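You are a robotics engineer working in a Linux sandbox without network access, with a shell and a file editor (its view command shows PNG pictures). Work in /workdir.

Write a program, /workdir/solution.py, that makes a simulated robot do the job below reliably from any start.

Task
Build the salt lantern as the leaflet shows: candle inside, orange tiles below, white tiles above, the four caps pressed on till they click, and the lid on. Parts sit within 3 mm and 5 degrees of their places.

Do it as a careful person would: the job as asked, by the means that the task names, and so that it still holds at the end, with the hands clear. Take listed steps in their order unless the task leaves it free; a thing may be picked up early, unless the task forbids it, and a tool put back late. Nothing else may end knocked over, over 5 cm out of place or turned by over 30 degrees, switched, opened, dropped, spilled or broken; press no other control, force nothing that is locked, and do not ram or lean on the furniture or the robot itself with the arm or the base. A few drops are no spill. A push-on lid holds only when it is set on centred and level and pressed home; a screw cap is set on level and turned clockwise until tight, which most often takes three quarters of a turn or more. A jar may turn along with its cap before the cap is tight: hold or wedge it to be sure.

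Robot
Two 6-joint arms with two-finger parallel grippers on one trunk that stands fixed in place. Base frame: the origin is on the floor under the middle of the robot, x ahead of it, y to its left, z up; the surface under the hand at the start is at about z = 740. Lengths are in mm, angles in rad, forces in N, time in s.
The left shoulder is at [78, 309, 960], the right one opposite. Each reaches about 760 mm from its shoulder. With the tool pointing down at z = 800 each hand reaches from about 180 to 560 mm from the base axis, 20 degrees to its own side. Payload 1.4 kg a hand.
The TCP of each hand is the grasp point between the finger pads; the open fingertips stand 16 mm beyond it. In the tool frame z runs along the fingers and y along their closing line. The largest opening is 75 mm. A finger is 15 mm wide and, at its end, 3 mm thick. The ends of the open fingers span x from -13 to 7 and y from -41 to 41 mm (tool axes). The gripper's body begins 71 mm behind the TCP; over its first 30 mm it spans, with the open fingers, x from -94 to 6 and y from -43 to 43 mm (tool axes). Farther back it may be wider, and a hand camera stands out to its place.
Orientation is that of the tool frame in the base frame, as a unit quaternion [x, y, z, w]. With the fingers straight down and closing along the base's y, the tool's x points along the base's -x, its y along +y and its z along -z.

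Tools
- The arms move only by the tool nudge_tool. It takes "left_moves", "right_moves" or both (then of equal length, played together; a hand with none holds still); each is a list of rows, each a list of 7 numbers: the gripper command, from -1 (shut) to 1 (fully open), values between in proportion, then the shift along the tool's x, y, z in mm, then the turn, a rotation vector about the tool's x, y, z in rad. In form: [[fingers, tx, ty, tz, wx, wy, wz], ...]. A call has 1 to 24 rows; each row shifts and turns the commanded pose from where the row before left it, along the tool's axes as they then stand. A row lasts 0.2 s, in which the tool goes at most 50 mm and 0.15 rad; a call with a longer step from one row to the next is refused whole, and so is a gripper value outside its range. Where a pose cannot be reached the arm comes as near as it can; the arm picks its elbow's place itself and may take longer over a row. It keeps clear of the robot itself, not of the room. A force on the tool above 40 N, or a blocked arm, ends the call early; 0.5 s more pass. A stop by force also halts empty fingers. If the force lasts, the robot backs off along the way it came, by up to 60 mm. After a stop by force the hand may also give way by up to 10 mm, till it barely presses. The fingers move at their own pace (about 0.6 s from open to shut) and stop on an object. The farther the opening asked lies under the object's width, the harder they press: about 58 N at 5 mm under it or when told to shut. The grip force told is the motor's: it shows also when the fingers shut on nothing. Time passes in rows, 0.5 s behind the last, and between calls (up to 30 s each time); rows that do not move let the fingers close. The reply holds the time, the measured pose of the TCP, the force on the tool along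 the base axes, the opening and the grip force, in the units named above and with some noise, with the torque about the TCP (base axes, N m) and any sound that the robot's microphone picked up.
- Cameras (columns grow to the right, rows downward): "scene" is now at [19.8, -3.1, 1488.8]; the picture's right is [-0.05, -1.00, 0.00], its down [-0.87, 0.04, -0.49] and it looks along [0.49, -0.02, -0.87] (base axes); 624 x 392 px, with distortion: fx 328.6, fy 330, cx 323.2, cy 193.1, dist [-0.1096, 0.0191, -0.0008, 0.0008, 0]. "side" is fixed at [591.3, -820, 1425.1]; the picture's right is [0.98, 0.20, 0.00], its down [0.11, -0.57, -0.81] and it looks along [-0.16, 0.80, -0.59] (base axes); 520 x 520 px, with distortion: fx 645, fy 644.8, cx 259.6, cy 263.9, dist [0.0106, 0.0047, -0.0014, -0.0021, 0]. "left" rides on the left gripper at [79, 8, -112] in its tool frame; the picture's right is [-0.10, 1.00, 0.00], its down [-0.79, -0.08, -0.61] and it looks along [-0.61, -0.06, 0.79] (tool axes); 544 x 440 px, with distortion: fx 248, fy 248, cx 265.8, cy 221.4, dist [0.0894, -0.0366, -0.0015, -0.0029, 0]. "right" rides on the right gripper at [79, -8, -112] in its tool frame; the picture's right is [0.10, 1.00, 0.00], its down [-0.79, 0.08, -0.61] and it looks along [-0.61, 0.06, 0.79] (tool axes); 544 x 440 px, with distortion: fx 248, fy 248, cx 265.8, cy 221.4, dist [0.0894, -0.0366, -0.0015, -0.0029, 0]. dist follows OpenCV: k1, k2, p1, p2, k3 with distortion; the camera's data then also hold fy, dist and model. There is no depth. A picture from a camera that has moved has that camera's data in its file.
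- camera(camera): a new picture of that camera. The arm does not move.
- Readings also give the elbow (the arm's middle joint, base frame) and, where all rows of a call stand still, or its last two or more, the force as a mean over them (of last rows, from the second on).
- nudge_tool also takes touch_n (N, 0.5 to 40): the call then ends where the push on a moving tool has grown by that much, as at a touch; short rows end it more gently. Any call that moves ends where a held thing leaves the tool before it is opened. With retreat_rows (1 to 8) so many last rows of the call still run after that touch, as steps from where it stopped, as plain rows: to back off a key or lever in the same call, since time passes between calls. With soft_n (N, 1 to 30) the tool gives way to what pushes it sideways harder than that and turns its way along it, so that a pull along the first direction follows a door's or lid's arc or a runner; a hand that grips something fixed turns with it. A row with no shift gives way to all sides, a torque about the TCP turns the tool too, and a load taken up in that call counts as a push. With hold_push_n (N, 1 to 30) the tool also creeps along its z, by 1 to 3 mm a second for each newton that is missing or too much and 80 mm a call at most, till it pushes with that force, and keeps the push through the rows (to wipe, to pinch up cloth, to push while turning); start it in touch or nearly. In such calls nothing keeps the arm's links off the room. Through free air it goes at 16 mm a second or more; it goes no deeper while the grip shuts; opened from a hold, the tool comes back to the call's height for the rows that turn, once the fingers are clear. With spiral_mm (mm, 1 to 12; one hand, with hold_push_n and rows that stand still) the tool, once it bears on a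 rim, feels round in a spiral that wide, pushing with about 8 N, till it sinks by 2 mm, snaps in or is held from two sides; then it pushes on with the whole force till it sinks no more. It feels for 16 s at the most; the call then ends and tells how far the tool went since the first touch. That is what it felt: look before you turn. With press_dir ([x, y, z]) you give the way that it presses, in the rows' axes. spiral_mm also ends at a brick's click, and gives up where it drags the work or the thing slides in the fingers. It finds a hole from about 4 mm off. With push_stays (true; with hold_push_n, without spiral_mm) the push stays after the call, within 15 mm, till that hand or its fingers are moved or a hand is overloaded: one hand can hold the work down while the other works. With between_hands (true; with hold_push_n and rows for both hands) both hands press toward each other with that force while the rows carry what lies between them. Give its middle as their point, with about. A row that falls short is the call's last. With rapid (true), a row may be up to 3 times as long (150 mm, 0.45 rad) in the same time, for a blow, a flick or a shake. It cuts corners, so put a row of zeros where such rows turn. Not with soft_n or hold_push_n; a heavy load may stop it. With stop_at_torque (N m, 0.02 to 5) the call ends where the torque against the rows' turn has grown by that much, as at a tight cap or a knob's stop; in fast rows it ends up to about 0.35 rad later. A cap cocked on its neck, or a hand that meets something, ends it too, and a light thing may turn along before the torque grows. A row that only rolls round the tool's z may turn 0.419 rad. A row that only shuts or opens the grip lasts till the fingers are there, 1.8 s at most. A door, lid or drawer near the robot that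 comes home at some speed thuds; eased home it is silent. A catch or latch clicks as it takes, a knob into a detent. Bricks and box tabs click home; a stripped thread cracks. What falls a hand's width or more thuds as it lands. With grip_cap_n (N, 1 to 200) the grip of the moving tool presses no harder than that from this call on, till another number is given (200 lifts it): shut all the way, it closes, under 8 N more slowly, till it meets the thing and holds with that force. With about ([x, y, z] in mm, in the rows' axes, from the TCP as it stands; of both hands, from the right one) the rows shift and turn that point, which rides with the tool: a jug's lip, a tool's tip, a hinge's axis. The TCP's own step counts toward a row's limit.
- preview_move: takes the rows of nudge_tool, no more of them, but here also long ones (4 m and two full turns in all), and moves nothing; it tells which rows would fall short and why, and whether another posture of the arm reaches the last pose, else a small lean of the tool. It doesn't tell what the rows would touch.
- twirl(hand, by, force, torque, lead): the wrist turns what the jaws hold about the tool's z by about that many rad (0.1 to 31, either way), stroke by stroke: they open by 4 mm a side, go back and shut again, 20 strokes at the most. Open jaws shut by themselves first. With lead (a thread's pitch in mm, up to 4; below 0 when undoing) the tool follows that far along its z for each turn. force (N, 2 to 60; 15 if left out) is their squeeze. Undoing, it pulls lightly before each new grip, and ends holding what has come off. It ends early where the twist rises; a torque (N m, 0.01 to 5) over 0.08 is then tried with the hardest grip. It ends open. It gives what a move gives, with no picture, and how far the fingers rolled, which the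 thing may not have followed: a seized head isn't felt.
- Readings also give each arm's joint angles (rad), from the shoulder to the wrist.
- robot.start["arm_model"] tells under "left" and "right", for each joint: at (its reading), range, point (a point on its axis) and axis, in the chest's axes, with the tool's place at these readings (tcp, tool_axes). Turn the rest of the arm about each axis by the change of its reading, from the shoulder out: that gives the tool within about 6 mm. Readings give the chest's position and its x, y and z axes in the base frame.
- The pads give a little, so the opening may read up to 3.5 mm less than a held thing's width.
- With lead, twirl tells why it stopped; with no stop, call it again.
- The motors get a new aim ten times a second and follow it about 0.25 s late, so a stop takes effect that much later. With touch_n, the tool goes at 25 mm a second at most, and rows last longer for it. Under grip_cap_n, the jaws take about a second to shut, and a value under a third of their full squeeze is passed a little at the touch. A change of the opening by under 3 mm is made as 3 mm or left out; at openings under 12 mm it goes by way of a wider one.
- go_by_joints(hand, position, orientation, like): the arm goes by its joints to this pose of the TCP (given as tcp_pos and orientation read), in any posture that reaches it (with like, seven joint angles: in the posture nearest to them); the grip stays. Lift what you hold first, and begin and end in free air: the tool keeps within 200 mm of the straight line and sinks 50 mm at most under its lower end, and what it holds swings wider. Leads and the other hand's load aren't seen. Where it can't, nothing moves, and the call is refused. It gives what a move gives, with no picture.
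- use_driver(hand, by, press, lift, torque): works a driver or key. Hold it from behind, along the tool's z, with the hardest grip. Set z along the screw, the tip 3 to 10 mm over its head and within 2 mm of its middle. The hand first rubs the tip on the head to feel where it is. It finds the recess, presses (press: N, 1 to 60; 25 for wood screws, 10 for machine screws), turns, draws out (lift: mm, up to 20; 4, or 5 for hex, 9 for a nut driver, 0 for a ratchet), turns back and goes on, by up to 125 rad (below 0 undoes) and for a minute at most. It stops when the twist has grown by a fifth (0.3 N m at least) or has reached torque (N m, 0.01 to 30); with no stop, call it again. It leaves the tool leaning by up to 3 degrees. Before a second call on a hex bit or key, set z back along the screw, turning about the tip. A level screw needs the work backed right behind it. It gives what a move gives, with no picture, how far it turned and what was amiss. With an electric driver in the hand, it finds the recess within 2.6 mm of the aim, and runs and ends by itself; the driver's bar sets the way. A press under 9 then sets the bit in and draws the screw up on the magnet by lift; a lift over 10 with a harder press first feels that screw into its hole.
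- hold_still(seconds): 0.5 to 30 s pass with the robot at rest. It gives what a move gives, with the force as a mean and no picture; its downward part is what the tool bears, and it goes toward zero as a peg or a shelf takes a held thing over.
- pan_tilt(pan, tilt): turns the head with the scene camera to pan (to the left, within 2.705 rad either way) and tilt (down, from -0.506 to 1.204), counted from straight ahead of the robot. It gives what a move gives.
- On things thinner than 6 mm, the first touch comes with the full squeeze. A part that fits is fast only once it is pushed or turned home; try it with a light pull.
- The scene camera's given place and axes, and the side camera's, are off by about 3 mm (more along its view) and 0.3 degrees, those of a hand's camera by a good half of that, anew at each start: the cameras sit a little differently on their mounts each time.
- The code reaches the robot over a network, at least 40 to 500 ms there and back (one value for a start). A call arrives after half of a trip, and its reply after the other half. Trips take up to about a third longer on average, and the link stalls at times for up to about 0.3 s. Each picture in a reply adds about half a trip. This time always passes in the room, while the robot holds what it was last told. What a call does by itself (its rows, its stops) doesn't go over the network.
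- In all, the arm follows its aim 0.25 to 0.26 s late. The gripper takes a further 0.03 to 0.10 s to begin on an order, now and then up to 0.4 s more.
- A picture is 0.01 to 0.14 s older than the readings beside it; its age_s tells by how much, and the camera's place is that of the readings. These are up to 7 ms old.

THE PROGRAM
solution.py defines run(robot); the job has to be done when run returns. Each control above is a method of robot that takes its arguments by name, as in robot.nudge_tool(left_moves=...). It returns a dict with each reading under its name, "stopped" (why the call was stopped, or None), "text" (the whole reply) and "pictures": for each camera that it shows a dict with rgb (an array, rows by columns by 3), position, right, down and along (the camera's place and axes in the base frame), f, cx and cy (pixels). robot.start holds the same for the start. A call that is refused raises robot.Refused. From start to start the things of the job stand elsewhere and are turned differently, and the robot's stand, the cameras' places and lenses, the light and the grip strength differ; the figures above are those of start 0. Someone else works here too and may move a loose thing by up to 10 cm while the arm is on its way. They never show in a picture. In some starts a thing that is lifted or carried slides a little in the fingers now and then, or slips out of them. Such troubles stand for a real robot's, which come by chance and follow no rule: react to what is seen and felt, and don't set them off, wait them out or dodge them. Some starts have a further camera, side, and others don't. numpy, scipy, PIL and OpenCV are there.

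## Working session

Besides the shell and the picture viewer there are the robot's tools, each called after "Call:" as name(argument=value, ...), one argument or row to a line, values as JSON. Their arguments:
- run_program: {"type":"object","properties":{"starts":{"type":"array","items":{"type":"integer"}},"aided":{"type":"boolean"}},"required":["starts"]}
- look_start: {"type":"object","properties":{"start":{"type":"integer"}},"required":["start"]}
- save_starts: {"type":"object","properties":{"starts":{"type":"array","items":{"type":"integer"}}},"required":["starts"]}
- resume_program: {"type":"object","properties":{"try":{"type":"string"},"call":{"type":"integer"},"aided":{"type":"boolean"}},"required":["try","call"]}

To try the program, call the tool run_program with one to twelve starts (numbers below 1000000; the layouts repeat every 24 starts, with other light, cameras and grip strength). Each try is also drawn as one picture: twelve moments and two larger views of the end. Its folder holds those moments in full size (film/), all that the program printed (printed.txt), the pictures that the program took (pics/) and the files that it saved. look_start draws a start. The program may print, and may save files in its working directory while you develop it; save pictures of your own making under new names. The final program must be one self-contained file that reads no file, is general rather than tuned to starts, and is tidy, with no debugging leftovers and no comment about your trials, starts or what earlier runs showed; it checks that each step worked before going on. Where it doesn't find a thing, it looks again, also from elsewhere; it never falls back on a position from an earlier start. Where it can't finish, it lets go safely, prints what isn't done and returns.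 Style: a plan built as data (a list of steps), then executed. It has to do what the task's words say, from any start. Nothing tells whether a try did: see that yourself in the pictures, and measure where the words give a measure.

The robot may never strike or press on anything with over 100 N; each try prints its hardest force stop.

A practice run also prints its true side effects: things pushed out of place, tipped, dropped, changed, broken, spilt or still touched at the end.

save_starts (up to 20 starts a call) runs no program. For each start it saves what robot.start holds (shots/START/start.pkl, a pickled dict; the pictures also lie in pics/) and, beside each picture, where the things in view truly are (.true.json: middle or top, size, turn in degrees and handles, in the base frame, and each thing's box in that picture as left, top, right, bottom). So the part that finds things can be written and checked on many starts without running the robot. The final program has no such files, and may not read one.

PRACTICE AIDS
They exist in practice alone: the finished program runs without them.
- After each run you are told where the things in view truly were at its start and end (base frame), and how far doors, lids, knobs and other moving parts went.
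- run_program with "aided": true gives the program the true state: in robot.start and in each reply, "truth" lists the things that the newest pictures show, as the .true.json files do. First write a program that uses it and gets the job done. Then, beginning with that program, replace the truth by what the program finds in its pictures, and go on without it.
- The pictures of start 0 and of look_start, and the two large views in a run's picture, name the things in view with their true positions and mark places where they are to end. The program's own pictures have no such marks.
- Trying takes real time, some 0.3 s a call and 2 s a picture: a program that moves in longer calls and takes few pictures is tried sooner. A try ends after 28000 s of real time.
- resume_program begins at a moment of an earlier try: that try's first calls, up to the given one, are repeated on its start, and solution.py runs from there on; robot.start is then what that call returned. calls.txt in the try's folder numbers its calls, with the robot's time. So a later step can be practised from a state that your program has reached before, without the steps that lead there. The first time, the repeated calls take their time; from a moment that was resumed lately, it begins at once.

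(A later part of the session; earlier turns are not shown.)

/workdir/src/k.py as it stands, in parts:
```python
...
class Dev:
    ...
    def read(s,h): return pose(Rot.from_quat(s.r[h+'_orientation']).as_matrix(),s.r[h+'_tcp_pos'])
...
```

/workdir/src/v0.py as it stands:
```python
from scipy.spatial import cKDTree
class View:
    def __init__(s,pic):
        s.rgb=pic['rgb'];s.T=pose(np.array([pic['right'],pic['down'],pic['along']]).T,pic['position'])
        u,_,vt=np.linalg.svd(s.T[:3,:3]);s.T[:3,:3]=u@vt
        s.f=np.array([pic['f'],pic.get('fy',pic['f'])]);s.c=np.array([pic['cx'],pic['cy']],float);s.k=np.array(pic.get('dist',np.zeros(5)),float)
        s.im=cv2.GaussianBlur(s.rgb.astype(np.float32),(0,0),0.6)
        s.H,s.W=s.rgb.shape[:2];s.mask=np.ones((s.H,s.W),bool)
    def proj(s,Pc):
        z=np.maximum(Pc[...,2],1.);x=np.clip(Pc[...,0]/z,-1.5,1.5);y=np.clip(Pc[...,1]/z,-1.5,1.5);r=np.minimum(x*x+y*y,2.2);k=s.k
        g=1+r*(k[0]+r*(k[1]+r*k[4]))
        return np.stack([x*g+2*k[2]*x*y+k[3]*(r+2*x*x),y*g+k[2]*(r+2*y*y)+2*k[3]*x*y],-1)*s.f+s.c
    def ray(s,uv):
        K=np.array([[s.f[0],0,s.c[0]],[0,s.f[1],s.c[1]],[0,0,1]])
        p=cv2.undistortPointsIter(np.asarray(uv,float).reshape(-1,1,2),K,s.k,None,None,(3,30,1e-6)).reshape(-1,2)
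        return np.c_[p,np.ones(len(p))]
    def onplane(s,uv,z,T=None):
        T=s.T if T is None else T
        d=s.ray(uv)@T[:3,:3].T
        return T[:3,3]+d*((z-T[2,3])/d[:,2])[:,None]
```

```bash
cd /workdir && cat tmp/ba.py && cat tmp/exp3.py && ls shots/0 shots/0/pics && cat shots/0/pics/*scene*.true.json | head -150
```

```text
import sys;sys.path.insert(0,'src')
exec(open('src/k.py').read());exec(open('src/v0.py').read())
from scipy.optimize import least_squares
from scipy.ndimage import map_coordinates
np.set_printoptions(precision=2,suppress=True,linewidth=170)
DIM=dict(bw=70,bh=22,sp=47,sw=12,sd=10,rr=20,rd=6,hw=65,hh=25,pw=11,ph=118,pz=13,gw=5,gd=5,po=2,pr=3,pt=138,rl=115,rw=85,rh=22,tl=40,tw=4,tt=63,fw=63,fo=30,fh=49,fr=4,ft=25,fb=14,lw=35,lt=14,lb=12,kr=10,kt=30,cr=19,ct=44,qr=9,qs=10,qt=17,qr2=4,ld=22,ldr=2.5)
def loop(xy,z): 
    P=np.c_[np.array(xy,float),np.full(len(xy),z)];return np.stack([P,np.roll(P,-1,0)],1)
def rect(a,b,x=0,y=0): return [(x-a,y-b),(x+a,y-b),(x+a,y+b),(x-a,y+b)]
def circ(r,x=0,y=0,n=24): 
    t=np.arange(n)*2*np.pi/n;r=r*(1+(np.pi/n)**2/3);return np.c_[x+r*np.cos(t),y+r*np.sin(t)]
def vert(xy,z0,z1): return np.array([[(x,y,z0),(x,y,z1)] for x,y in xy],float)
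def sil(r,z0,z1,eye,x=0,y=0):
    d=eye[:2]-(x,y);a=np.arctan2(d[1],d[0]);b=np.arccos(min(1,r/np.linalg.norm(d)))
    return vert([(x+r*np.cos(a+s*b),y+r*np.sin(a+s*b)) for s in (1,-1)],z0,z1)
def box(a,b,z0,z1,x=0,y=0): return ('b',np.array([x-a,y-b,z0]),np.array([x+a,y+b,z1]))
def cyl(r,z0,z1,x=0,y=0): return ('c',np.array([x,y,r,z0,z1]))
C4=[(1,1),(-1,1),(-1,-1),(1,-1)]
def shape(kind,d,eye):
    g=type('o',(),d)
    if kind=='base':
        E=[loop(rect(g.bw,g.bw),g.bh),loop(rect(g.bw,g.bw),0),vert(rect(g.bw,g.bw),0,g.bh),loop(circ(g.rr),g.bh)]+[loop(rect(g.sw,g.sw,a*g.sp,b*g.sp),g.bh) for a,b in C4]
        E+=[loop(circ(g.rr),g.bh-g.rd)]+[loop(rect(g.sw,g.sw,a*g.sp,b*g.sp),g.bh-g.sd) for a,b in C4]
        i=g.sp-g.sw;o=g.sp+g.sw;w=(g.bw-o)/2
        S=[box(g.bw,g.bw,0,g.bh-g.sd)]+[box(w,g.bw,0,g.bh,s*(o+w)) for s in(1,-1)]+[box(g.bw,w,0,g.bh,0,s*(o+w)) for s in(1,-1)]+[box(i,(g.bw-g.rr)/2,0,g.bh,0,s*(g.bw+g.rr)/2) for s in(1,-1)]+[box((g.bw-g.rr)/2,i,0,g.bh,s*(g.bw+g.rr)/2) for s in(1,-1)]+[box(3,3,0,g.bh,a*17.3,b*17.3) for a,b in C4]
    if kind=='holder': E=[loop(rect(g.hw,g.hw),g.hh),loop(rect(g.hw,g.hw),0),vert(rect(g.hw,g.hw),0,g.hh)];S=[box(g.hw,g.hw,0,g.hh)]
    if kind=='rack': E=[loop(rect(g.rl,g.rw),g.rh),loop(rect(g.rl,g.rw),0),vert(rect(g.rl,g.rw),0,g.rh)];S=[box(g.rl,g.rw,0,g.rh)]
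    if kind=='post':
        w,a,b=g.pw,g.gw,g.pw-g.gd
        xy=[(-w,-w),(w,-w),(w,-a),(b,-a),(b,a),(w,a),(w,w),(a,w),(a,b),(-a,b),(-a,w),(-w,w)]
        E=[loop(xy,g.pz+g.ph),vert(xy,g.pz,g.pz+g.ph),sil(g.pr,g.pz+g.ph,g.pz+g.pt-1,eye,-g.po,-g.po),loop(circ(g.pr-.8,-g.po,-g.po,8),g.pz+g.pt)]
        S=[('b',np.array([x0,y0,g.pz]),np.array([x1,y1,g.pz+g.ph])) for x0,y0,x1,y1 in[(-w,-w,b,b),(-w,-w,w,-a),(-w,-w,-a,w),(a,a,w,w)]]+[cyl(g.pr,0,g.pz+g.pt,-g.po,-g.po)]
    if kind=='tile': E=[loop(rect(g.tl,g.tw),g.tt),vert(rect(g.tl,g.tw),11,g.tt)];S=[box(g.tl,g.tw,11,g.tt)]
    if kind=='frame':
        E=[loop(rect(w,w),z) for w in(g.fw,g.fo) for z in(g.ft,g.fb)]+[loop(circ(g.fr,a*g.fh,b*g.fh,12),g.ft) for a,b in C4]
        m=(g.fw+g.fo)/2;w=(g.fw-g.fo)/2
        S=[box(w,g.fw,g.fb,g.ft,s*m) for s in(1,-1)]+[box(g.fw,w,g.fb,g.ft,0,s*m) for s in(1,-1)]
    if kind=='lid':
        E=[loop(rect(g.lw,g.lw),g.lt),sil(g.kr,g.lt+3,g.kt-2,eye),loop(circ(g.kr-1),g.kt)]+[loop(circ(g.ldr,g.ld*np.cos(t),g.ld*np.sin(t),8),g.lt) for t in np.arange(12)*np.pi/6];S=[box(g.lw,g.lw,g.lb,g.lt),cyl(g.kr,g.lt,g.kt)]
    if kind=='candle': E=[loop(circ(g.cr),0),loop(circ(g.cr),g.ct),sil(g.cr,0,g.ct,eye)];S=[cyl(g.cr,0,g.ct),cyl(4,0,60)]
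    if kind=='cap': E=[loop(circ(g.qr,n=16),0),loop(circ(g.qr,n=16),g.qs),sil(g.qr,0,g.qs,eye),loop(circ(g.qr2,n=12),g.qt)];S=[cyl(g.qr,0,g.qs),cyl(g.qr2,0,g.qt),cyl(6.5,0,13.5)]
    return np.concatenate(E),S
def hidden(P,eye,S,e=0.12):
    d=P-eye;L=np.linalg.norm(d,axis=1);d=d/L[:,None];hid=np.zeros(len(P),bool);di=1/np.where(abs(d)<1e-9,1e-9,d)
    for s in S:
        if s[0]=='b':
            a=(s[1]+e-eye)*di;b=(s[2]-e-eye)*di;t0=np.minimum(a,b).max(1);t1=np.maximum(a,b).min(1)
        else:
            x,y,r,z0,z1=s[1];o=eye[:2]-(x,y);A=(d[:,:2]**2).sum(1)+1e-12;B=d[:,:2]@o;q=B*B-A*(o@o-(r-2*e)**2);sq=np.sqrt(np.maximum(q,0))
            a=(z0+e-eye[2])*di[:,2];b=(z1-e-eye[2])*di[:,2];t0=np.maximum((-B-sq)/A,np.minimum(a,b));t1=np.minimum((-B+sq)/A,np.maximum(a,b))
        hid|=(t0<t1)&(t0<L)&(t1>0)
    return hid
def opose(o): return pose(rz(np.radians(o[2])),[o[0],o[1],740])
def samples(v,T,objs,d,gap=3):
    out=[];eyes=[];Ss=[]
    for k,(kind,o) in enumerate(objs):
        To=opose(o);eye=app(inv(To),T[:3,3]);E,S=shape(kind,d,eye);Ss.append((To,eye,S))
        Ec=app(inv(T)@To,E);uv=v.proj(Ec);n=np.clip(np.round(np.linalg.norm(uv[:,1]-uv[:,0],axis=1)/gap),1,150).astype(int)
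        ei=np.repeat(np.arange(len(E)),n);t=(np.arange(n.sum())-np.repeat(np.cumsum(n)-n,n)+.5)/n[ei]
        D=E[ei,1]-E[ei,0];P=E[ei,0]+D*t[:,None];out.append((np.full(len(t),k),ei,t,app(To,P),D@To[:3,:3].T))
    k,ei,t,P,D=[np.concatenate(x) for x in zip(*out)]
    Pc=app(inv(T),P);uv=v.proj(Pc);ok=(Pc[:,2]>30)&(uv[:,0]>4)&(uv[:,0]<v.W-5)&(uv[:,1]>4)&(uv[:,1]<v.H-5)
    ok[ok]=v.mask[uv[ok,1].astype(int),uv[ok,0].astype(int)]
    for To,eye,S in Ss: ok[ok]=~hidden(app(inv(To),P[ok]),eye,S)
    k,ei,t,P,D,uv=[x[ok] for x in(k,ei,t,P,D,uv)]
    tg=v.proj(app(inv(T),P+D*1e-3))-uv;tg/=np.linalg.norm(tg,axis=1)[:,None]+1e-12;N=tg[:,::-1]*[1,-1]
    pr=cKDTree(uv).query_pairs(4,output_type='ndarray');a,b=pr.T
    off=abs(((uv[a]-uv[b])*N[a]).sum(1));bad=((k[a]!=k[b])|(ei[a]!=ei[b]))&(abs((N[a]*N[b]).sum(1))>.8)&(off>.5)&(off<2.8)&(off>0.3*np.linalg.norm(uv[a]-uv[b],axis=1))
    ok=np.ones(len(k),bool);ok[a[bad]]=False;ok[b[bad]]=False
    return [x[ok] for x in(k,ei,t,P,uv,N)]
def profile(v,uv,N,R,st=.5):
    s=np.arange(-R-1,R+1.01,st);tg=N[:,::-1]*[1,-1];acc=0
    for o in(-1,0,1):
        X=(uv[:,None]+N[:,None]*s[None,:,None]+tg[:,None]*o).astype(np.float32);acc=acc+cv2.remap(v.im,X[...,0],X[...,1],cv2.INTER_CUBIC,borderMode=cv2.BORDER_REPLICATE)/3
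    g=np.linalg.norm(acc[:,2:]-acc[:,:-2],axis=2)/(2*st);lum=acc[:,1:-1].mean(2)
    return s[1:-1],g,g/(12+lum*.35)
def search(v,uv,N,R):
    s,g,c=profile(v,uv,N,R)
    pk=(g[:,1:-1]>=g[:,2:])&(g[:,1:-1]>g[:,:-2]);sc=np.where(pk,np.minimum(c[:,1:-1],.6)*np.exp(-.5*(s[1:-1]/(R*.7))**2),0)
    j=sc.argmax(1)+1;i=np.arange(len(j));a,b,cc=g[i,j-1],g[i,j],g[i,j+1]
    off=s[j]+.25*(a-cc)/np.minimum(a-2*b+cc,-1e-6)
    return off,np.where(sc.max(1)>0.05,np.minimum(c[i,j]/.3,1),0)
def draw(v,T,objs,d,sc=2):
    im=cv2.resize((255*(v.rgb[...,::-1]/255.)**.7).astype(np.uint8),None,fx=sc,fy=sc,interpolation=cv2.INTER_CUBIC)
    for u in samples(v,T,objs,d)[4]: 
        x,y=np.round((u+.5)*sc-.5).astype(int); im[y,x]=(0,255,0)
    return im
def perturb(T,x): return T@pose(rotv(x[3:]),x[:3])
def fitcam(v,T,objs,d,Rs=(14,10,7,5,3,2)):
    for R in Rs:
        k,ei,t,P,uv,N=samples(v,T,objs,d);off,w=search(v,uv,N,R);tar=(uv*N).sum(1)+off
        f=lambda x:np.r_[w*((v.proj(app(inv(perturb(T,x)),P))*N).sum(1)-tar),x[:3]/30,x[3:]*5]
        T=perturb(T,least_squares(f,np.zeros(6),loss='cauchy',f_scale=R/5,x_scale=[1,1,1,.005,.005,.005]).x)
    r=abs(off[w>0]);return T,np.mean(r<.7),len(r)
def gmask(h):
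    m=np.ones((440,544),np.uint8)
    p=np.array([[70,440],[75,305],[195,185],[210,190],[212,330],[268,330],[268,300],[335,300],[326,175],[340,175],[485,305],[480,440]])
    if h=='right': p=np.c_[532-p[:,0]+3,p[:,1]]
    cv2.fillPoly(m,[p],0);return cv2.erode(m,np.ones((9,9)))>0
def place(o,x,y,a=0): p=app(opose(o),[x,y,0]);return [p[0],p[1],o[2]+a]
H=[535,153.5,5];Rk=[497.4,-286.2,5.2]
objs=[('base',[481.5,-42,0]),('holder',H),('rack',Rk),('frame',[368,134,1]),('lid',[424,318,0]),('candle',[574,345,0])]+[('post',place(H,a*35,b*35,90+90*a)) for a,b in C4]+[('tile',place(Rk,a*60,b)) for a in(1,-1) for b in(-60,-20,20,60)]
if __name__=='__main__':
    sys.path.insert(0,'tmp');from mont import mont
    L=pickle.load(open('runs/005_start0/log.pkl','rb'));V=[];ims=[]
    for n,kw,r in L:
        if n=='nudge_tool': last=r
        if n=='camera':
            h=kw['camera'];v=View(r['pictures'][h]);v.h=h;v.last=last
            if h in SIDE: v.mask=gmask(h)
            best=None
            for a in (0,-2,2,-4,4):
                piv=pose(p=[0,0,150]);T0=v.T@piv@pose(rx(np.radians(a)))@inv(piv)
                res=fitcam(v,T0,objs,DIM)
                if best is None or res[1]>best[1]: best=res
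                if h not in SIDE or best[1]>.6: break
            v.Tt=best[0];E=inv(v.T)@v.Tt
            print(len(V),h,round(best[1],2),best[2],v.Tt[:3,3]-v.T[:3,3],np.degrees(logr(E[:3,:3])),flush=True);V.append(v);ims.append(draw(v,v.Tt,objs,DIM,1))
    pickle.dump(V,open('tmp/V.pkl','wb'));mont(ims[:16],'tmp/a.png',4,1);mont(ims[16:],'tmp/b.png',4,1)
OFF={'left':np.radians([-0.6,1.0,-1.3,1.4,-0.9,0.2]),'right':np.radians([-0.75,-0.4,0.7,-0.7,-2,-3.45])}
def run(robot):
    np.set_printoptions(precision=2,suppress=True,linewidth=200)
    d=Dev(robot)
    def go(h,he,ti,p,g=None,at=(0,0,0),**kw):
        T=pose(down(he,ti),p)@pose(p=-np.array(at,float));return d.go(h,fk(h,ik(h,T)-OFF[h]),g,**kw)
    def rep(h): print('      dq',np.degrees(ik(h,d.read(h))-ik(h,d.cmd[h])),d.r[h+'_ft_torque'],d.r[h+'_gripper_force'])
    go('left',0,10,[330,300,900]);go('right',0,5,[300,-400,900])
    for g in(1,.5,0,-.5,-1):
        for h in SIDE: d.go(h,d.cmd[h],g,still=4);d.cam(h)
    # stiffness
    h='left'
    go(h,0,30,[400,10,900]);go(h,0,30,[385,10,800])
    for z in(765,760,756,752,748,744,740,735,730,740,750,760,800):
        go(h,0,30,[385,10,z],still=4);rep(h)
        if z in(765,744,730):d.cam(h)
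    go(h,0,30,[378,0,765])
    for x in(384,390,395,400,405,410,415,400,380): go(h,0,30,[x,0,765],still=4);rep(h)
    d.cam(h)
    go(h,0,30,[380,0,930],1)
    # lid
    go(h,0,25,[424,318,930]);go(h,0,25,[424,318,800]);go(h,0,25,[424,318,761],at=(-2,0,6));d.cam(h);d.go(h,d.cmd[h],-1,still=4);d.cam(h)
    go(h,0,25,[424,318,930]);d.cam(h)
    go(h,-20,60,[430,-40,1000]);
    go('right',90,60,[430,-130,930],1);d.cam('right');d.cam('left');d.cam('side');d.cam('scene')
    go('right',90,75,[430,-110,930],1);d.cam('right')
    go(h,-20,25,[400,-20,1000]);d.cam('right');d.cam('side')
    go('right',0,20,[330,-300,930],1)
    go(h,0,25,[424,318,930]);go(h,0,25,[424,318,762],at=(-2,0,6));d.go(h,d.cmd[h],1,still=4);go(h,0,25,[424,318,930]);go(h,0,10,[330,400,950])
    # cap
    h='right'
    go(h,0,30,[323,-248,800],0);d.cam(h);go(h,0,30,[323,-248,749],at=(-2,0,10));d.cam(h);d.go(h,d.cmd[h],-1,still=4);d.cam(h);rep(h)
    go(h,0,30,[330,-248,930]);d.cam(h)
    go(h,30,70,[400,-50,1020]);go('left',-90,60,[400,100,960]);go('left',-90,70,[400,0,945]);d.cam('left');d.cam('side');d.cam('right')
    go(h,0,30,[370,-60,1020]);d.cam('left');d.cam('side')
    go('left',0,10,[330,400,950]);go(h,0,30,[330,-248,930]);go(h,0,30,[323,-248,750],at=(-2,0,10));d.go(h,d.cmd[h],1,still=4);go(h,0,30,[330,-248,930])
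    d.save()
shots/0:
pics
start.pkl

shots/0/pics:
000_left.json
000_left.png
000_left.true.json
000_right.json
000_right.png
000_right.true.json
000_scene.json
000_scene.png
000_scene.true.json
000_side.json
000_side.png
000_side.true.json
{"time_s": 0.0, "things": [{"name": "battery candle", "centre": [574.0, 345.0, 771.0], "size": [38.0, 38.0, 62.0], "yaw": 95.0, "tilt": 0, "foot_top_z": [740.0, 802.0], "box": [179, 142, 198, 162]}, {"name": "grooved post", "centre": [497.0, 186.0, 822.0], "size": [22.0, 22.0, 138.0], "yaw": 5.0, "tilt": 0, "foot_top_z": [753.0, 891.0], "box": [229, 142, 248, 176]}, {"name": "grooved post", "centre": [503.0, 116.0, 822.0], "size": [22.0, 22.0, 138.0], "yaw": 5.0, "tilt": 0, "foot_top_z": [753.0, 891.0], "box": [258, 138, 274, 173]}, {"name": "grooved post", "centre": [573.0, 121.0, 822.0], "size": [22.0, 22.0, 138.0], "yaw": -175.0, "tilt": 0, "foot_top_z": [753.0, 891.0], "box": [257, 114, 273, 151]}, {"name": "grooved post", "centre": [567.0, 191.0, 822.0], "size": [22.0, 22.0, 138.0], "yaw": -175.0, "tilt": 0, "foot_top_z": [753.0, 891.0], "box": [229, 118, 247, 154]}, {"name": "orange salt tile", "centre": [432.0, -232.0, 777.0], "size": [80.0, 8.0, 52.0], "yaw": 5.0, "tilt": 0, "foot_top_z": [751.0, 803.0], "box": [399, 165, 414, 202]}, {"name": "orange salt tile", "centre": [555.0, -261.0, 777.0], "size": [80.0, 8.0, 52.0], "yaw": 5.0, "tilt": 0, "foot_top_z": [751.0, 803.0], "box": [402, 127, 416, 160]}, {"name": "orange salt tile", "centre": [439.0, -311.0, 777.0], "size": [80.0, 8.0, 52.0], "yaw": 5.0, "tilt": 0, "foot_top_z": [751.0, 803.0], "box": [428, 162, 445, 197]}, {"name": "orange salt tile", "centre": [563.0, -341.0, 777.0], "size": [80.0, 8.0, 52.0], "yaw": 5.0, "tilt": 0, "foot_top_z": [751.0, 803.0], "box": [429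, 124, 445, 157]}, {"name": "white salt tile", "centre": [552.0, -221.0, 777.0], "size": [80.0, 8.0, 52.0], "yaw": 5.0, "tilt": 0, "foot_top_z": [751.0, 803.0], "box": [388, 129, 401, 161]}, {"name": "white salt tile", "centre": [436.0, -271.0, 777.0], "size": [80.0, 8.0, 52.0], "yaw": 5.0, "tilt": 0, "foot_top_z": [751.0, 803.0], "box": [414, 163, 429, 199]}, {"name": "white salt tile", "centre": [559.0, -301.0, 777.0], "size": [80.0, 8.0, 52.0], "yaw": 5.0, "tilt": 0, "foot_top_z": [751.0, 803.0], "box": [415, 126, 431, 159]}, {"name": "white salt tile", "centre": [443.0, -351.0, 777.0], "size": [80.0, 8.0, 52.0], "yaw": 5.0, "tilt": 0, "foot_top_z": [751.0, 803.0], "box": [443, 161, 460, 196]}, {"name": "walnut top frame", "centre": [368.0, 134.0, 759.0], "size": [126.0, 126.0, 11.0], "yaw": -89.0, "tilt": 0, "foot_top_z": [754.0, 765.0], "box": [233, 192, 287, 244]}, {"name": "brass lantern lid", "centre": [424.0, 318.0, 755.0], "size": [70.0, 70.0, 30.0], "yaw": -180.0, "tilt": 0, "foot_top_z": [740.0, 770.0], "box": [176, 189, 207, 215]}, {"name": "brass cap", "centre": [241.0, -141.0, 748.0], "size": [18.0, 18.0, 17.0], "yaw": -149.0, "tilt": 0, "foot_top_z": [740.0, 757.0], "box": [374, 259, 382, 269]}]}
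```

View /workdir/start0/pics/000_scene.png

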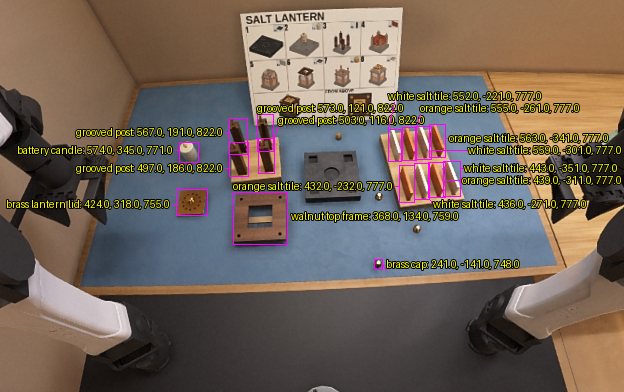

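View /workdir/start0/pics/000_side.png

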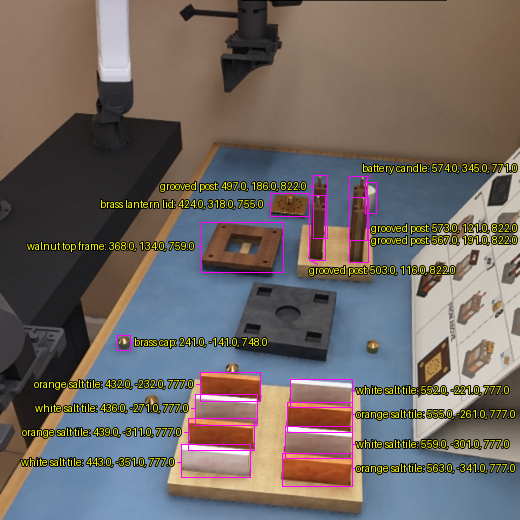

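```bash
cd /workdir && ls runs/005_start0/pics | grep png | tr '\n' ' ' && echo && ls runs/006_start0/pics | grep png | tr '\n' ' ' && cat tmp/mont.py && cat tmp/ba3.py && python3 -c "
import pickle,sys
sys.path.insert(0,'src')
exec(open('src/k.py').read());exec(open('src/v0.py').read())
V,objs,d=pickle.load(open('tmp/V3.pkl','rb'))
print(objs);print({k:round(float(v),2) for k,v in d.items()})
"; free -m
```

```text
000_left.png 000_right.png 000_scene.png 000_side.png 050_left.png 053_left.png 055_left.png 057_left.png 060_left.png 062_left.png 064_left.png 067_left.png 069_left.png 072_left.png 074_left.png 076_left.png 079_left.png 081_left.png 083_left.png 086_left.png 088_left.png 090_left.png 093_left.png 095_left.png 098_left.png 100_right.png 103_right.png 105_right.png 108_right.png 110_right.png 113_right.png 115_right.png 117_right.png 120_right.png 122_right.png 123_scene.png 124_side.png 
000_left.png 000_right.png 000_scene.png 000_side.png 005_left.png 007_right.png 009_left.png 012_right.png 014_left.png 016_right.png 019_left.png 021_right.png 023_left.png 026_right.png 031_left.png 038_left.png 043_left.png 062_left.png 069_left.png 071_left.png 074_left.png 078_right.png 079_left.png 080_side.png 081_scene.png 083_right.png 085_right.png 086_side.png 097_right.png 099_right.png 101_right.png 104_right.png 109_left.png 110_side.png 111_right.png 113_left.png 114_side.png import sys,cv2,numpy as np
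def mont(files,out,cols=3,scale=1.0):
    ims=[]
    for f in files:
        im=cv2.imread(f) if isinstance(f,str) else f
        im=cv2.resize(im,None,fx=scale,fy=scale,interpolation=cv2.INTER_CUBIC if scale>1 else cv2.INTER_AREA)
        if isinstance(f,str): cv2.putText(im,f.split('/')[-1],(4,14),0,0.5,(0,255,255),1)
        ims.append(im)
    H=max(i.shape[0] for i in ims); W=max(i.shape[1] for i in ims)
    rows=(len(ims)+cols-1)//cols
    o=np.zeros((rows*H,cols*W,3),np.uint8)
    for k,im in enumerate(ims):
        o[k//cols*H:k//cols*H+im.shape[0],k%cols*W:k%cols*W+im.shape[1]]=im
    cv2.imwrite(out,o)
if __name__=='__main__':
    mont(sys.argv[4:],sys.argv[1],int(sys.argv[2]),float(sys.argv[3]))
src=open('tmp/ba2.py').read()
head,rest=src.split("V=pickle.load(open('tmp/V.pkl','rb'))")
exec(head)
V,objs,d=pickle.load(open('tmp/V2.pkl','rb'))
d.update(bw=70,bh=25,sp=47,sd=12)
rng=np.random.default_rng(0)
for i,v in enumerate(V):
    if v.h not in SIDE: continue
    c=[fitcam(v,v.Tt,objs,d,(3,2,2))]
    if c[0][1]<.85:
        c+=[fitcam(v,v.T@(inv(u.T)@u.Tt),objs,d,(10,7,5,3,2,2)) for u in sorted([u for u in V if u.h==v.h and u.q>.8],key=lambda u:np.linalg.norm(u.T[:3,:3]-v.T[:3,:3]))[:7]]
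    b=max(c,key=lambda x:x[1]);v.Tt=b[0];v.q=b[1]
objs_=objs;d_=d
rest=rest[rest.index("d=dict(DIM)"):].replace("d=dict(DIM);","").replace("(4,4,3,3,2.5,2,2,2,1.5,1.5)","(2.5,2,2,1.5,1.5)").replace('V2.pkl','V3.pkl').replace("it in(3,6)","False")
exec(rest)
for i,v in enumerate(V):
    if v.h in SIDE:
        h=v.h;Tr=pose(Rot.from_quat(v.last[h+'_orientation']).as_matrix(),v.last[h+'_tcp_pos']);X=inv(Tr)@v.T
        Tt=v.Tt@inv(X);q=ik(h,Tr);print(i,h,round(v.q,2),np.degrees(q).round(),np.degrees(ik(h,Tt)-q),Tt[:3,3]-Tr[:3,3],np.degrees(logr(Tt[:3,:3]@Tr[:3,:3].T)))
[('base', array([ 4.79914056e+02, -4.73852246e+01, -2.64510811e-04])), ('holder', array([534.89282085, 153.48755938,   4.59155569])), ('rack', array([ 497.51894635, -286.27101797,    5.07532605])), ('frame', array([367.7287946 , 134.12997296,   0.67413955])), ('lid', array([423.77345215, 318.53513763,   0.44516945])), ('candle', array([574.2346745 , 345.09723315,   0.        ])), ('post', array([566.95950668, 191.45104602, 185.22445813])), ('post', array([497.1523169 , 185.77888086,   4.72611362])), ('post', array([502.80157625, 115.84790426,   4.71088048])), ('post', array([572.69005869, 121.46867395, 184.59405152])), ('tile', array([ 562.37664637, -340.85641823,    4.9138836 ])), ('tile', array([ 558.93300824, -301.08752092,    4.92697733])), ('tile', array([ 555.39736568, -261.18628449,    4.9860195 ])), ('tile', array([ 551.96914215, -221.33315666,    5.00970713])), ('tile', array([ 443.13660583, -351.37262008,    4.96137365])), ('tile', array([ 439.51262171, -311.57157709,    5.01865494])), ('tile', array([ 435.88262752, -271.76047111,    5.04303663])), ('tile', array([ 432.39104638, -231.86090404,    5.18263292])), ('cap', array([ 241.26255229, -140.87006877,    0.        ])), ('cap', array([615.8147121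 , -75.52793453,   0.        ])), ('cap', array([ 322.89887452, -248.22564782,    0.        ])), ('cap', array([ 417.52263044, -165.6171891 ,    0.        ]))]
{'bw': 69.75, 'bh': 25.72, 'sp': 46.98, 'sw': 11.55, 'sd': 11.67, 'rr': 19.92, 'rd': 7.59, 'hw': 64.97, 'hh': 27.53, 'pw': 10.81, 'ph': 115.72, 'pz': 13.0, 'gw': 4.51, 'gd': 4.87, 'po': 1.95, 'pr': 2.94, 'pt': 137.1, 'rl': 114.82, 'rw': 84.89, 'rh': 23.72, 'tl': 39.88, 'tw': 3.63, 'tt': 61.77, 'fw': 63.02, 'fo': 30.06, 'fh': 49.05, 'fr': 4.1, 'ft': 23.44, 'fb': 12.52, 'lw': 34.91, 'lt': 6.08, 'lb': 12.0, 'kr': 10.11, 'kt': 27.03, 'cr': 19.07, 'ct': 42.01, 'qr': 8.97, 'qs': 10.57, 'qt': 15.71, 'qr2': 3.96, 'ld': 22.59, 'ldr': 2.54}
               total        used        free      shared  buff/cache   available
Mem:            3984         364        3245          13         592        3619
Swap:              0           0           0
```

```bash
cd /workdir && cat runs/006_start0/printed.txt | head -120
```

```text
left go [329.7 299.9 899. ] m0.72 err [ 0.9 -0.1  1.2] [-0.18 -0.26  0.12] [0.3, 0.8, -0.1] 74.9 2.2
right go [ 299.9 -399.9  901.6] m0.60 err [0.3 1.  2.3] [-0.03 -0.25  0.26] [-0.2, -0.6, -0.3] 74.9 4.2
left go [329.7 299.9 899. ] m0.72 err [ 0.1 -0.2  0.7] [-0.18 -0.15  0.12] [-0.3, -0.4, -0.4] 74.9 5.9
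right go [ 299.9 -399.9  901.6] m0.60 err [0.2 1.  2.3] [-0.03 -0.25  0.26] [-0.5, 0.3, 1.0] 74.9 7.7
left go [329.7 299.9 899. ] m0.72 err [ 0.1 -0.1  0.7] [-0.18 -0.15  0.12] [0.7, 0.0, -0.2] 56.2 9.7
right go [ 299.9 -399.9  901.6] m0.60 err [0.1 0.8 0.9] [ 0.09 -0.02  0.15] [-0.2, 0.2, 0.3] 56.2 11.8
left go [329.7 299.9 899. ] m0.72 err [ 0.1 -0.   0.7] [-0.19 -0.15  0.23] [0.0, 0.5, 0.1] 38.2 13.8
right go [ 299.9 -399.9  901.6] m0.60 err [0.  0.7 0.9] [ 0.09 -0.02  0.15] [-0.7, -0.6, 0.5] 38.2 15.7
left go [329.7 299.9 899. ] m0.72 err [ 0.1 -0.   0.7] [-0.19 -0.15  0.23] [-0.4, -0.2, -1.0] 19.1 17.7
right go [ 299.9 -399.9  901.6] m0.60 err [-0.1  0.6  0.9] [ 0.09 -0.02  0.15] [-0.5, -0.1, 0.0] 19.1 19.7
left go [329.7 299.9 899. ] m0.72 err [ 0.1 -0.   0.7] [-0.19 -0.15  0.23] [-0.5, -0.7, 0.0] 0.0 21.7
right go [ 299.9 -399.9  901.6] m0.60 err [0.  0.8 0.9] [ 0.1  -0.02  0.03] [-0.1, 0.7, 0.3] 0.0 23.7
left go [398.7   8.6 902.5] m0.86 err [-1.4 -0.3  1.7] [-0.44  0.04  0.16] [-1.0, -0.4, -0.2] 0.0 26.9
left go [383.6   8.8 803.1] m1.15 err [ 0.4 -1.1  2.1] [-0.27  0.15  0.09] [-0.3, -0.4, 1.0] 0.0 28.7
left go [383.7   8.7 768.5] m1.15 err [-0.8 -1.4  2.9] [-0.38  0.15  0.05] [-0.1, -0.3, -0.4] 0.0 30.5
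      dq [ 0.07 -0.44 -0.09  0.46 -0.29  0.28] [0.01, 0.04, -0.04] 44.7
left go [383.7   8.7 763.6] m1.15 err [-0.3 -1.6  2.9] [-0.27  0.15  0.09] [0.4, -0.3, 0.5] 0.0 32.3
      dq [ 0.08 -0.32 -0.32  0.66 -0.2   0.28] [0.01, 0.01, 0.02] 44.5
left go [383.7   8.7 759.6] m1.15 err [ 0.1 -1.8  3.7] [-0.3   0.04  0.2 ] [0.2, -0.3, -0.4] 0.0 33.9
      dq [ 0.09 -0.4  -0.37  0.73 -0.1   0.38] [0.01, 0.01, -0.01] 44.6
left go [383.7   8.7 755.7] m1.15 err [ 0.4 -2.   5.5] [-0.3   0.04  0.2 ] [-1.3, 0.2, 4.2] 0.0 35.5
      dq [ 0.08 -0.63 -0.51  1.09 -0.11  0.37] [-0.02, 0.05, 0.01] 44.6
left go [383.8   8.6 751.7] m1.15 err [ 0.8 -1.4  9.3] [-0.3   0.04  0.2 ] [-2.5, 0.6, 4.4] 0.0 37.1
      dq [-0.03 -1.21 -0.57  1.69 -0.15  0.27] [0.01, 0.01, 0.01] 44.4
left go [383.8   8.6 747.8] m1.15 err [ 1.1 -0.9 13. ] [-0.09 -0.07 -0.1 ] [-3.2, 1.8, 7.2] 0.0 38.8
      dq [-0.04 -1.81 -0.56  2.2  -0.07 -0.14] [0.0, 0.04, 0.03] 44.7
left go [383.8   8.6 743.8] m1.15 err [ 1.1 -0.9 16.8] [-0.09 -0.07 -0.1 ] [-3.6, 2.0, 8.9] 0.0 40.6
      dq [-0.04 -2.4  -0.61  2.84 -0.07 -0.14] [0.01, 0.05, 0.05] 44.7
left go [383.8   8.6 738.9] m1.15 err [ 1.2 -0.9 21.4] [-0.01 -0.07  0.04] [-6.0, 3.1, 12.7] 0.0 42.2
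      dq [-0.02 -3.07 -0.79  3.8   0.05  0.  ] [0.01, 0.1, 0.03] 44.9
left go [383.8   8.6 733.9] m1.15 err [ 0.8 -1.2 26. ] [ 0.27 -0.33 -0.12] [-6.2, 3.3, 14.8] 0.0 43.8
      dq [ 0.2  -3.78 -0.78  4.49  0.42 -0.1 ] [-0.02, 0.1, 0.03] 45.0
left go [383.8   8.6 743.8] m1.15 err [ 0.8 -0.8 16.6] [ 0.27 -0.44 -0.12] [-3.8, 0.7, 9.5] 0.0 45.6
      dq [ 0.19 -2.36 -0.52  2.72  0.49 -0.14] [0.07, 0.09, 0.0] 44.5
left go [383.7   8.6 753.7] m1.15 err [ 1.  -0.8  7.3] [ 0.27 -0.44 -0.12] [-2.6, -0.7, 5.7] 0.0 47.2
      dq [ 0.18 -0.91 -0.39  1.14  0.48 -0.15] [0.06, -0.01, 0.02] 44.3
left go [383.7   8.7 763.6] m1.15 err [ 0.2  0.1 -1.7] [ 0.41 -0.22 -0.2 ] [0.3, -0.7, -0.5] 0.0 48.8
      dq [ 0.13  0.34 -0.07 -0.21  0.38 -0.25] [0.06, -0.04, 0.0] 44.6
left go [383.6   8.8 803.1] m1.15 err [-0.2  2.4 -3.2] [ 0.49  0.04 -0.06] [0.4, -0.2, -0.3] 0.0 50.6
      dq [-0.09  0.29  0.36 -0.37  0.23 -0.28] [0.01, 0.0, 0.01] 44.1
left go [376.7  -1.3 768.5] m1.14 err [1.9 1.  3.6] [-0.2   0.03 -0.02] [0.4, 0.1, -0.4] 0.0 52.0
left go [382.7  -1.4 768.6] m1.14 err [-0.6  0.5  1.7] [-0.21  0.04 -0.02] [0.4, 0.5, 0.1] 0.0 53.7
      dq [-0.06 -0.45  0.34 -0.02 -0.18 -0.  ] [0.02, 0.01, 0.02] 44.8
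left go [388.7  -1.5 768.6] m1.15 err [ 1.3 -0.3  3. ] [-0.43 -0.32  0.28] [-0.5, -0.1, -0.4] 0.0 55.3
      dq [-0.1  -0.47  0.15 -0.14  0.02  0.2 ] [-0.02, -0.02, 0.0] 44.9
left go [393.7  -1.5 768.6] m1.15 err [1.  0.3 2.7] [-0.33 -0.43  0.31] [0.1, 1.0, 0.2] 0.0 57.0
      dq [-0.07 -0.52  0.38 -0.32  0.17  0.2 ] [0.0, 0.0, 0.01] 44.6
left go [398.7  -1.6 768.7] m1.15 err [-3.2  0.7  2.6] [ 0.15  0.4  -0.16] [-2.9, 1.0, 2.5] 0.0 58.6
      dq [ 0.17 -0.64  0.27  0.79 -0.17  0.09] [0.03, -0.05, -0.03] 44.2
left go [403.7  -1.6 768.7] m1.16 err [-7.9  1.   2.8] [ 0.48  1.23 -0.54] [-3.8, 0.9, 3.0] 0.0 60.2
      dq [ 0.42 -0.87  0.35  1.77 -0.55  0.11] [-0.01, -0.04, 0.01] 44.7
left go [408.7  -1.7 768.7] m1.16 err [-12.5   1.4   3.1] [ 0.49  2.29 -1.01] [-3.5, 1.5, 2.8] 0.0 61.9
      dq [ 0.49 -1.19  0.54  2.61 -1.39  0.01] [-0.01, -0.01, 0.02] 44.4
left go [413.7  -1.8 768.8] m1.16 err [-17.2   1.6   3. ] [ 1.13  2.98 -1.19] [-6.0, 1.8, 5.0] 0.0 63.5
      dq [ 0.89 -1.23  0.38  3.84 -1.33  0.23] [-0.01, -0.06, 0.07] 45.1
left go [398.7  -1.6 768.7] m1.15 err [-4.   0.1  2. ] [ 0.13  1.34 -0.52] [-1.1, -0.7, 1.2] 0.0 65.1
      dq [ 0.   -0.32 -0.45  1.74 -1.01 -0.15] [0.01, 0.01, 0.0] 44.8
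left go [378.7  -1.3 768.5] m1.14 err [-0.2  3.4 -1.9] [ 0.41  0.87 -0.08] [0.1, -0.6, -0.6] 0.0 66.7
      dq [-0.46  0.24 -0.19  0.69 -0.54 -0.4 ] [0.01, 0.06, -0.06] 44.5
left go [378.7  -1.4 932.2] m0.74 err [ 0.9  3.2 -2.8] [ 0.    0.25 -0.32] [0.5, 0.2, 1.2] 74.9 69.1
left go [423.7 316.9 930.5] m0.88 err [1.8 0.9 1. ] [ 0.26 -0.29  0.19] [-0.3, -0.2, -0.7] 74.9 72.3
left go [423.4 316.9 801.9] m0.86 err [2.2 1.7 2.5] [ 0.26 -0.29  0.19] [0.0, 0.2, 0.8] 74.9 74.3
left go [419.1 317.  768. ] m0.80 err [0.8 1.8 1.4] [ 0.24 -0.07  0.31] [-0.2, 0.1, -0.7] 74.9 75.8
left go [419.1 317.  768. ] m0.80 err [0.9 1.7 1.1] [ 0.04 -0.29  0.14] [0.4, -0.2, 1.7] 18.7 78.0
left go [423.7 316.9 930.5] m0.88 err [-2.4  1.  -4.6] [-0.07  0.88  0.13] [-1.0, -0.2, -1.1] 18.7 80.3
left go [ 426.7  -40.2 1003.6] m1.08 err [-4.6  5.3 -8.3] [ 1.07  1.43 -0.3 ] [-1.3, 2.4, -1.0] 18.7 84.1
right go [ 427.3 -129.2  926.4] m0.54 err [-0.2 -0.9  1.7] [-0.13  0.03 -0.39] [0.0, -0.5, -0.6] 74.9 87.9
right go [ 428.3 -107.8  925.5] m0.28 err [0.1 1.  2.2] [-0.02 -0.47  0.21] [0.6, 0.2, -0.1] 74.9 90.2
left go [ 399.2  -22.2 1002.5] m0.40 err [-2.3  3.  -2.4] [ 0.45  0.01 -0.22] [-1.0, 0.6, -2.2] 18.7 92.4
right go [ 330.5 -299.6  931.3] m0.74 err [0.4 1.6 0.9] [ 0.26 -0.38  0.42] [-0.5, 0.5, -0.4] 74.9 96.6
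left go [423.7 316.9 930.5] m0.88 err [-3.7  3.  -0.3] [0.44 0.4  0.47] [-0.3, -0.4, -0.3] 18.7 100.0
left go [419.1 317.  769. ] m0.80 err [-2.4  2.3  0.3] [0.44 0.4  0.47] [-0.5, -0.4, -0.6] 18.7 102.2
left go [419.1 317.  769. ] m0.80 err [-2.2  1.2  0.7] [0.18 0.4  0.06] [-1.1, 0.4, 0.7] 74.9 104.2
left go [423.7 316.9 930.5] m0.88 err [-0.9  1.3 -2. ] [0.15 0.29 0.17] [0.3, 0.0, -0.3] 74.9 106.5
left go [330.1 399.8 949.1] m0.51 err [-0.8 -0.7 -1.5] [-0.04 -0.05  0.17] [-1.1, -0.5, -1.2] 74.9 108.5
right go [ 324.8 -247.3  800.6] m0.40 err [-0.8  1.5  1.4] [ 0.2  -0.09  0.04] [0.7, -1.4, -1.2] 37.8 110.5
right go [ 318.2 -247.3  756.6] m0.33 err [1.2 1.7 3. ] [ 0.42 -0.19  0.1 ] [0.8, 0.1, 0.4] 37.8 112.1
right go [ 318.2 -247.3  756.6] m0.33 err [0.7 1.5 2.6] [ 0.19 -0.29  0.04] [-0.7, -0.6, 0.1] 16.9 114.1
      dq [ 0.24 -0.74 -0.02  0.47 -0.    0.23] [-0.03, 0.01, 0.0] 57.4
right go [ 331.  -247.4  931.6] m0.77 err [-1.6  2.2 -1.6] [-0.21  0.39  0.29] [0.1, -0.7, -1.0] 16.9 116.5
right go [ 399.5  -47.3 1020.5] m0.77 err [-1.2 -2.6 -3.9] [-0.36  0.76 -0.14] [-0.1, -0.8, -0.6] 16.9 119.3
left go [398.   98.5 959.1] m0.55 err [-0.2  2.9 -0.4] [ 0.21 -0.08  0.5 ] [-0.6, 0.3, -0.3] 74.9 123.1
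left go [397.1  -1.7 946.1] m0.53 err [1.5 1.  4.6] [-0.25 -0.57  0.09] [-0.5, -0.7, -0.4] 74.9 124.9
right go [ 370.5  -57.9 1021.5] m0.45 err [-1.6 -0.8  1.7] [-0.03 -0.22  0.42] [-0.9, -1.0, -0.9] 16.9 127.8
left go [330.1 399.8 949.1] m0.51 err [-0.  -1.2 -0.4] [-0.55 -0.61 -0.58] [-0.7, -1.0, -1.1] 74.9 132.2
right go [ 331.  -247.4  931.6] m0.77 err [-1.  -0.4  0.4] [-0.24  0.16 -0.07] [-0.4, 0.1, 0.7] 16.9 134.9
right go [ 318.2 -247.3  757.6] m0.33 err [-2.2  0.2  1.7] [-0.08 -0.18  0.2 ] [-0.7, -0.1, 3.0] 16.9 137.1
right go [ 318.2 -247.3  757.6] m0.33 err [-2.7  1.   1.3] [-0.08 -0.18  0.2 ] [-0.1, -0.4, 0.0] 74.9 139.1
right go [ 331.  -247.4  931.6] m0.77 err [-3.1  2.9 -1.7] [-0.18  0.27  0.18] [0.0, -0.4, -0.5] 74.9 141.3
```

```bash
cd /workdir && P=runs/005_start0/pics; python3 tmp/mont.py tmp/a.png 3 1 $P/053_left.png $P/062_left.png $P/074_left.png $P/086_left.png $P/105_right.png $P/115_right.png; P=runs/006_start0/pics; python3 tmp/mont.py tmp/b.png 3 1 $P/005_left.png $P/023_left.png $P/071_left.png $P/078_right.png $P/101_right.png $P/109_left.png
```

```text
(no output)
```

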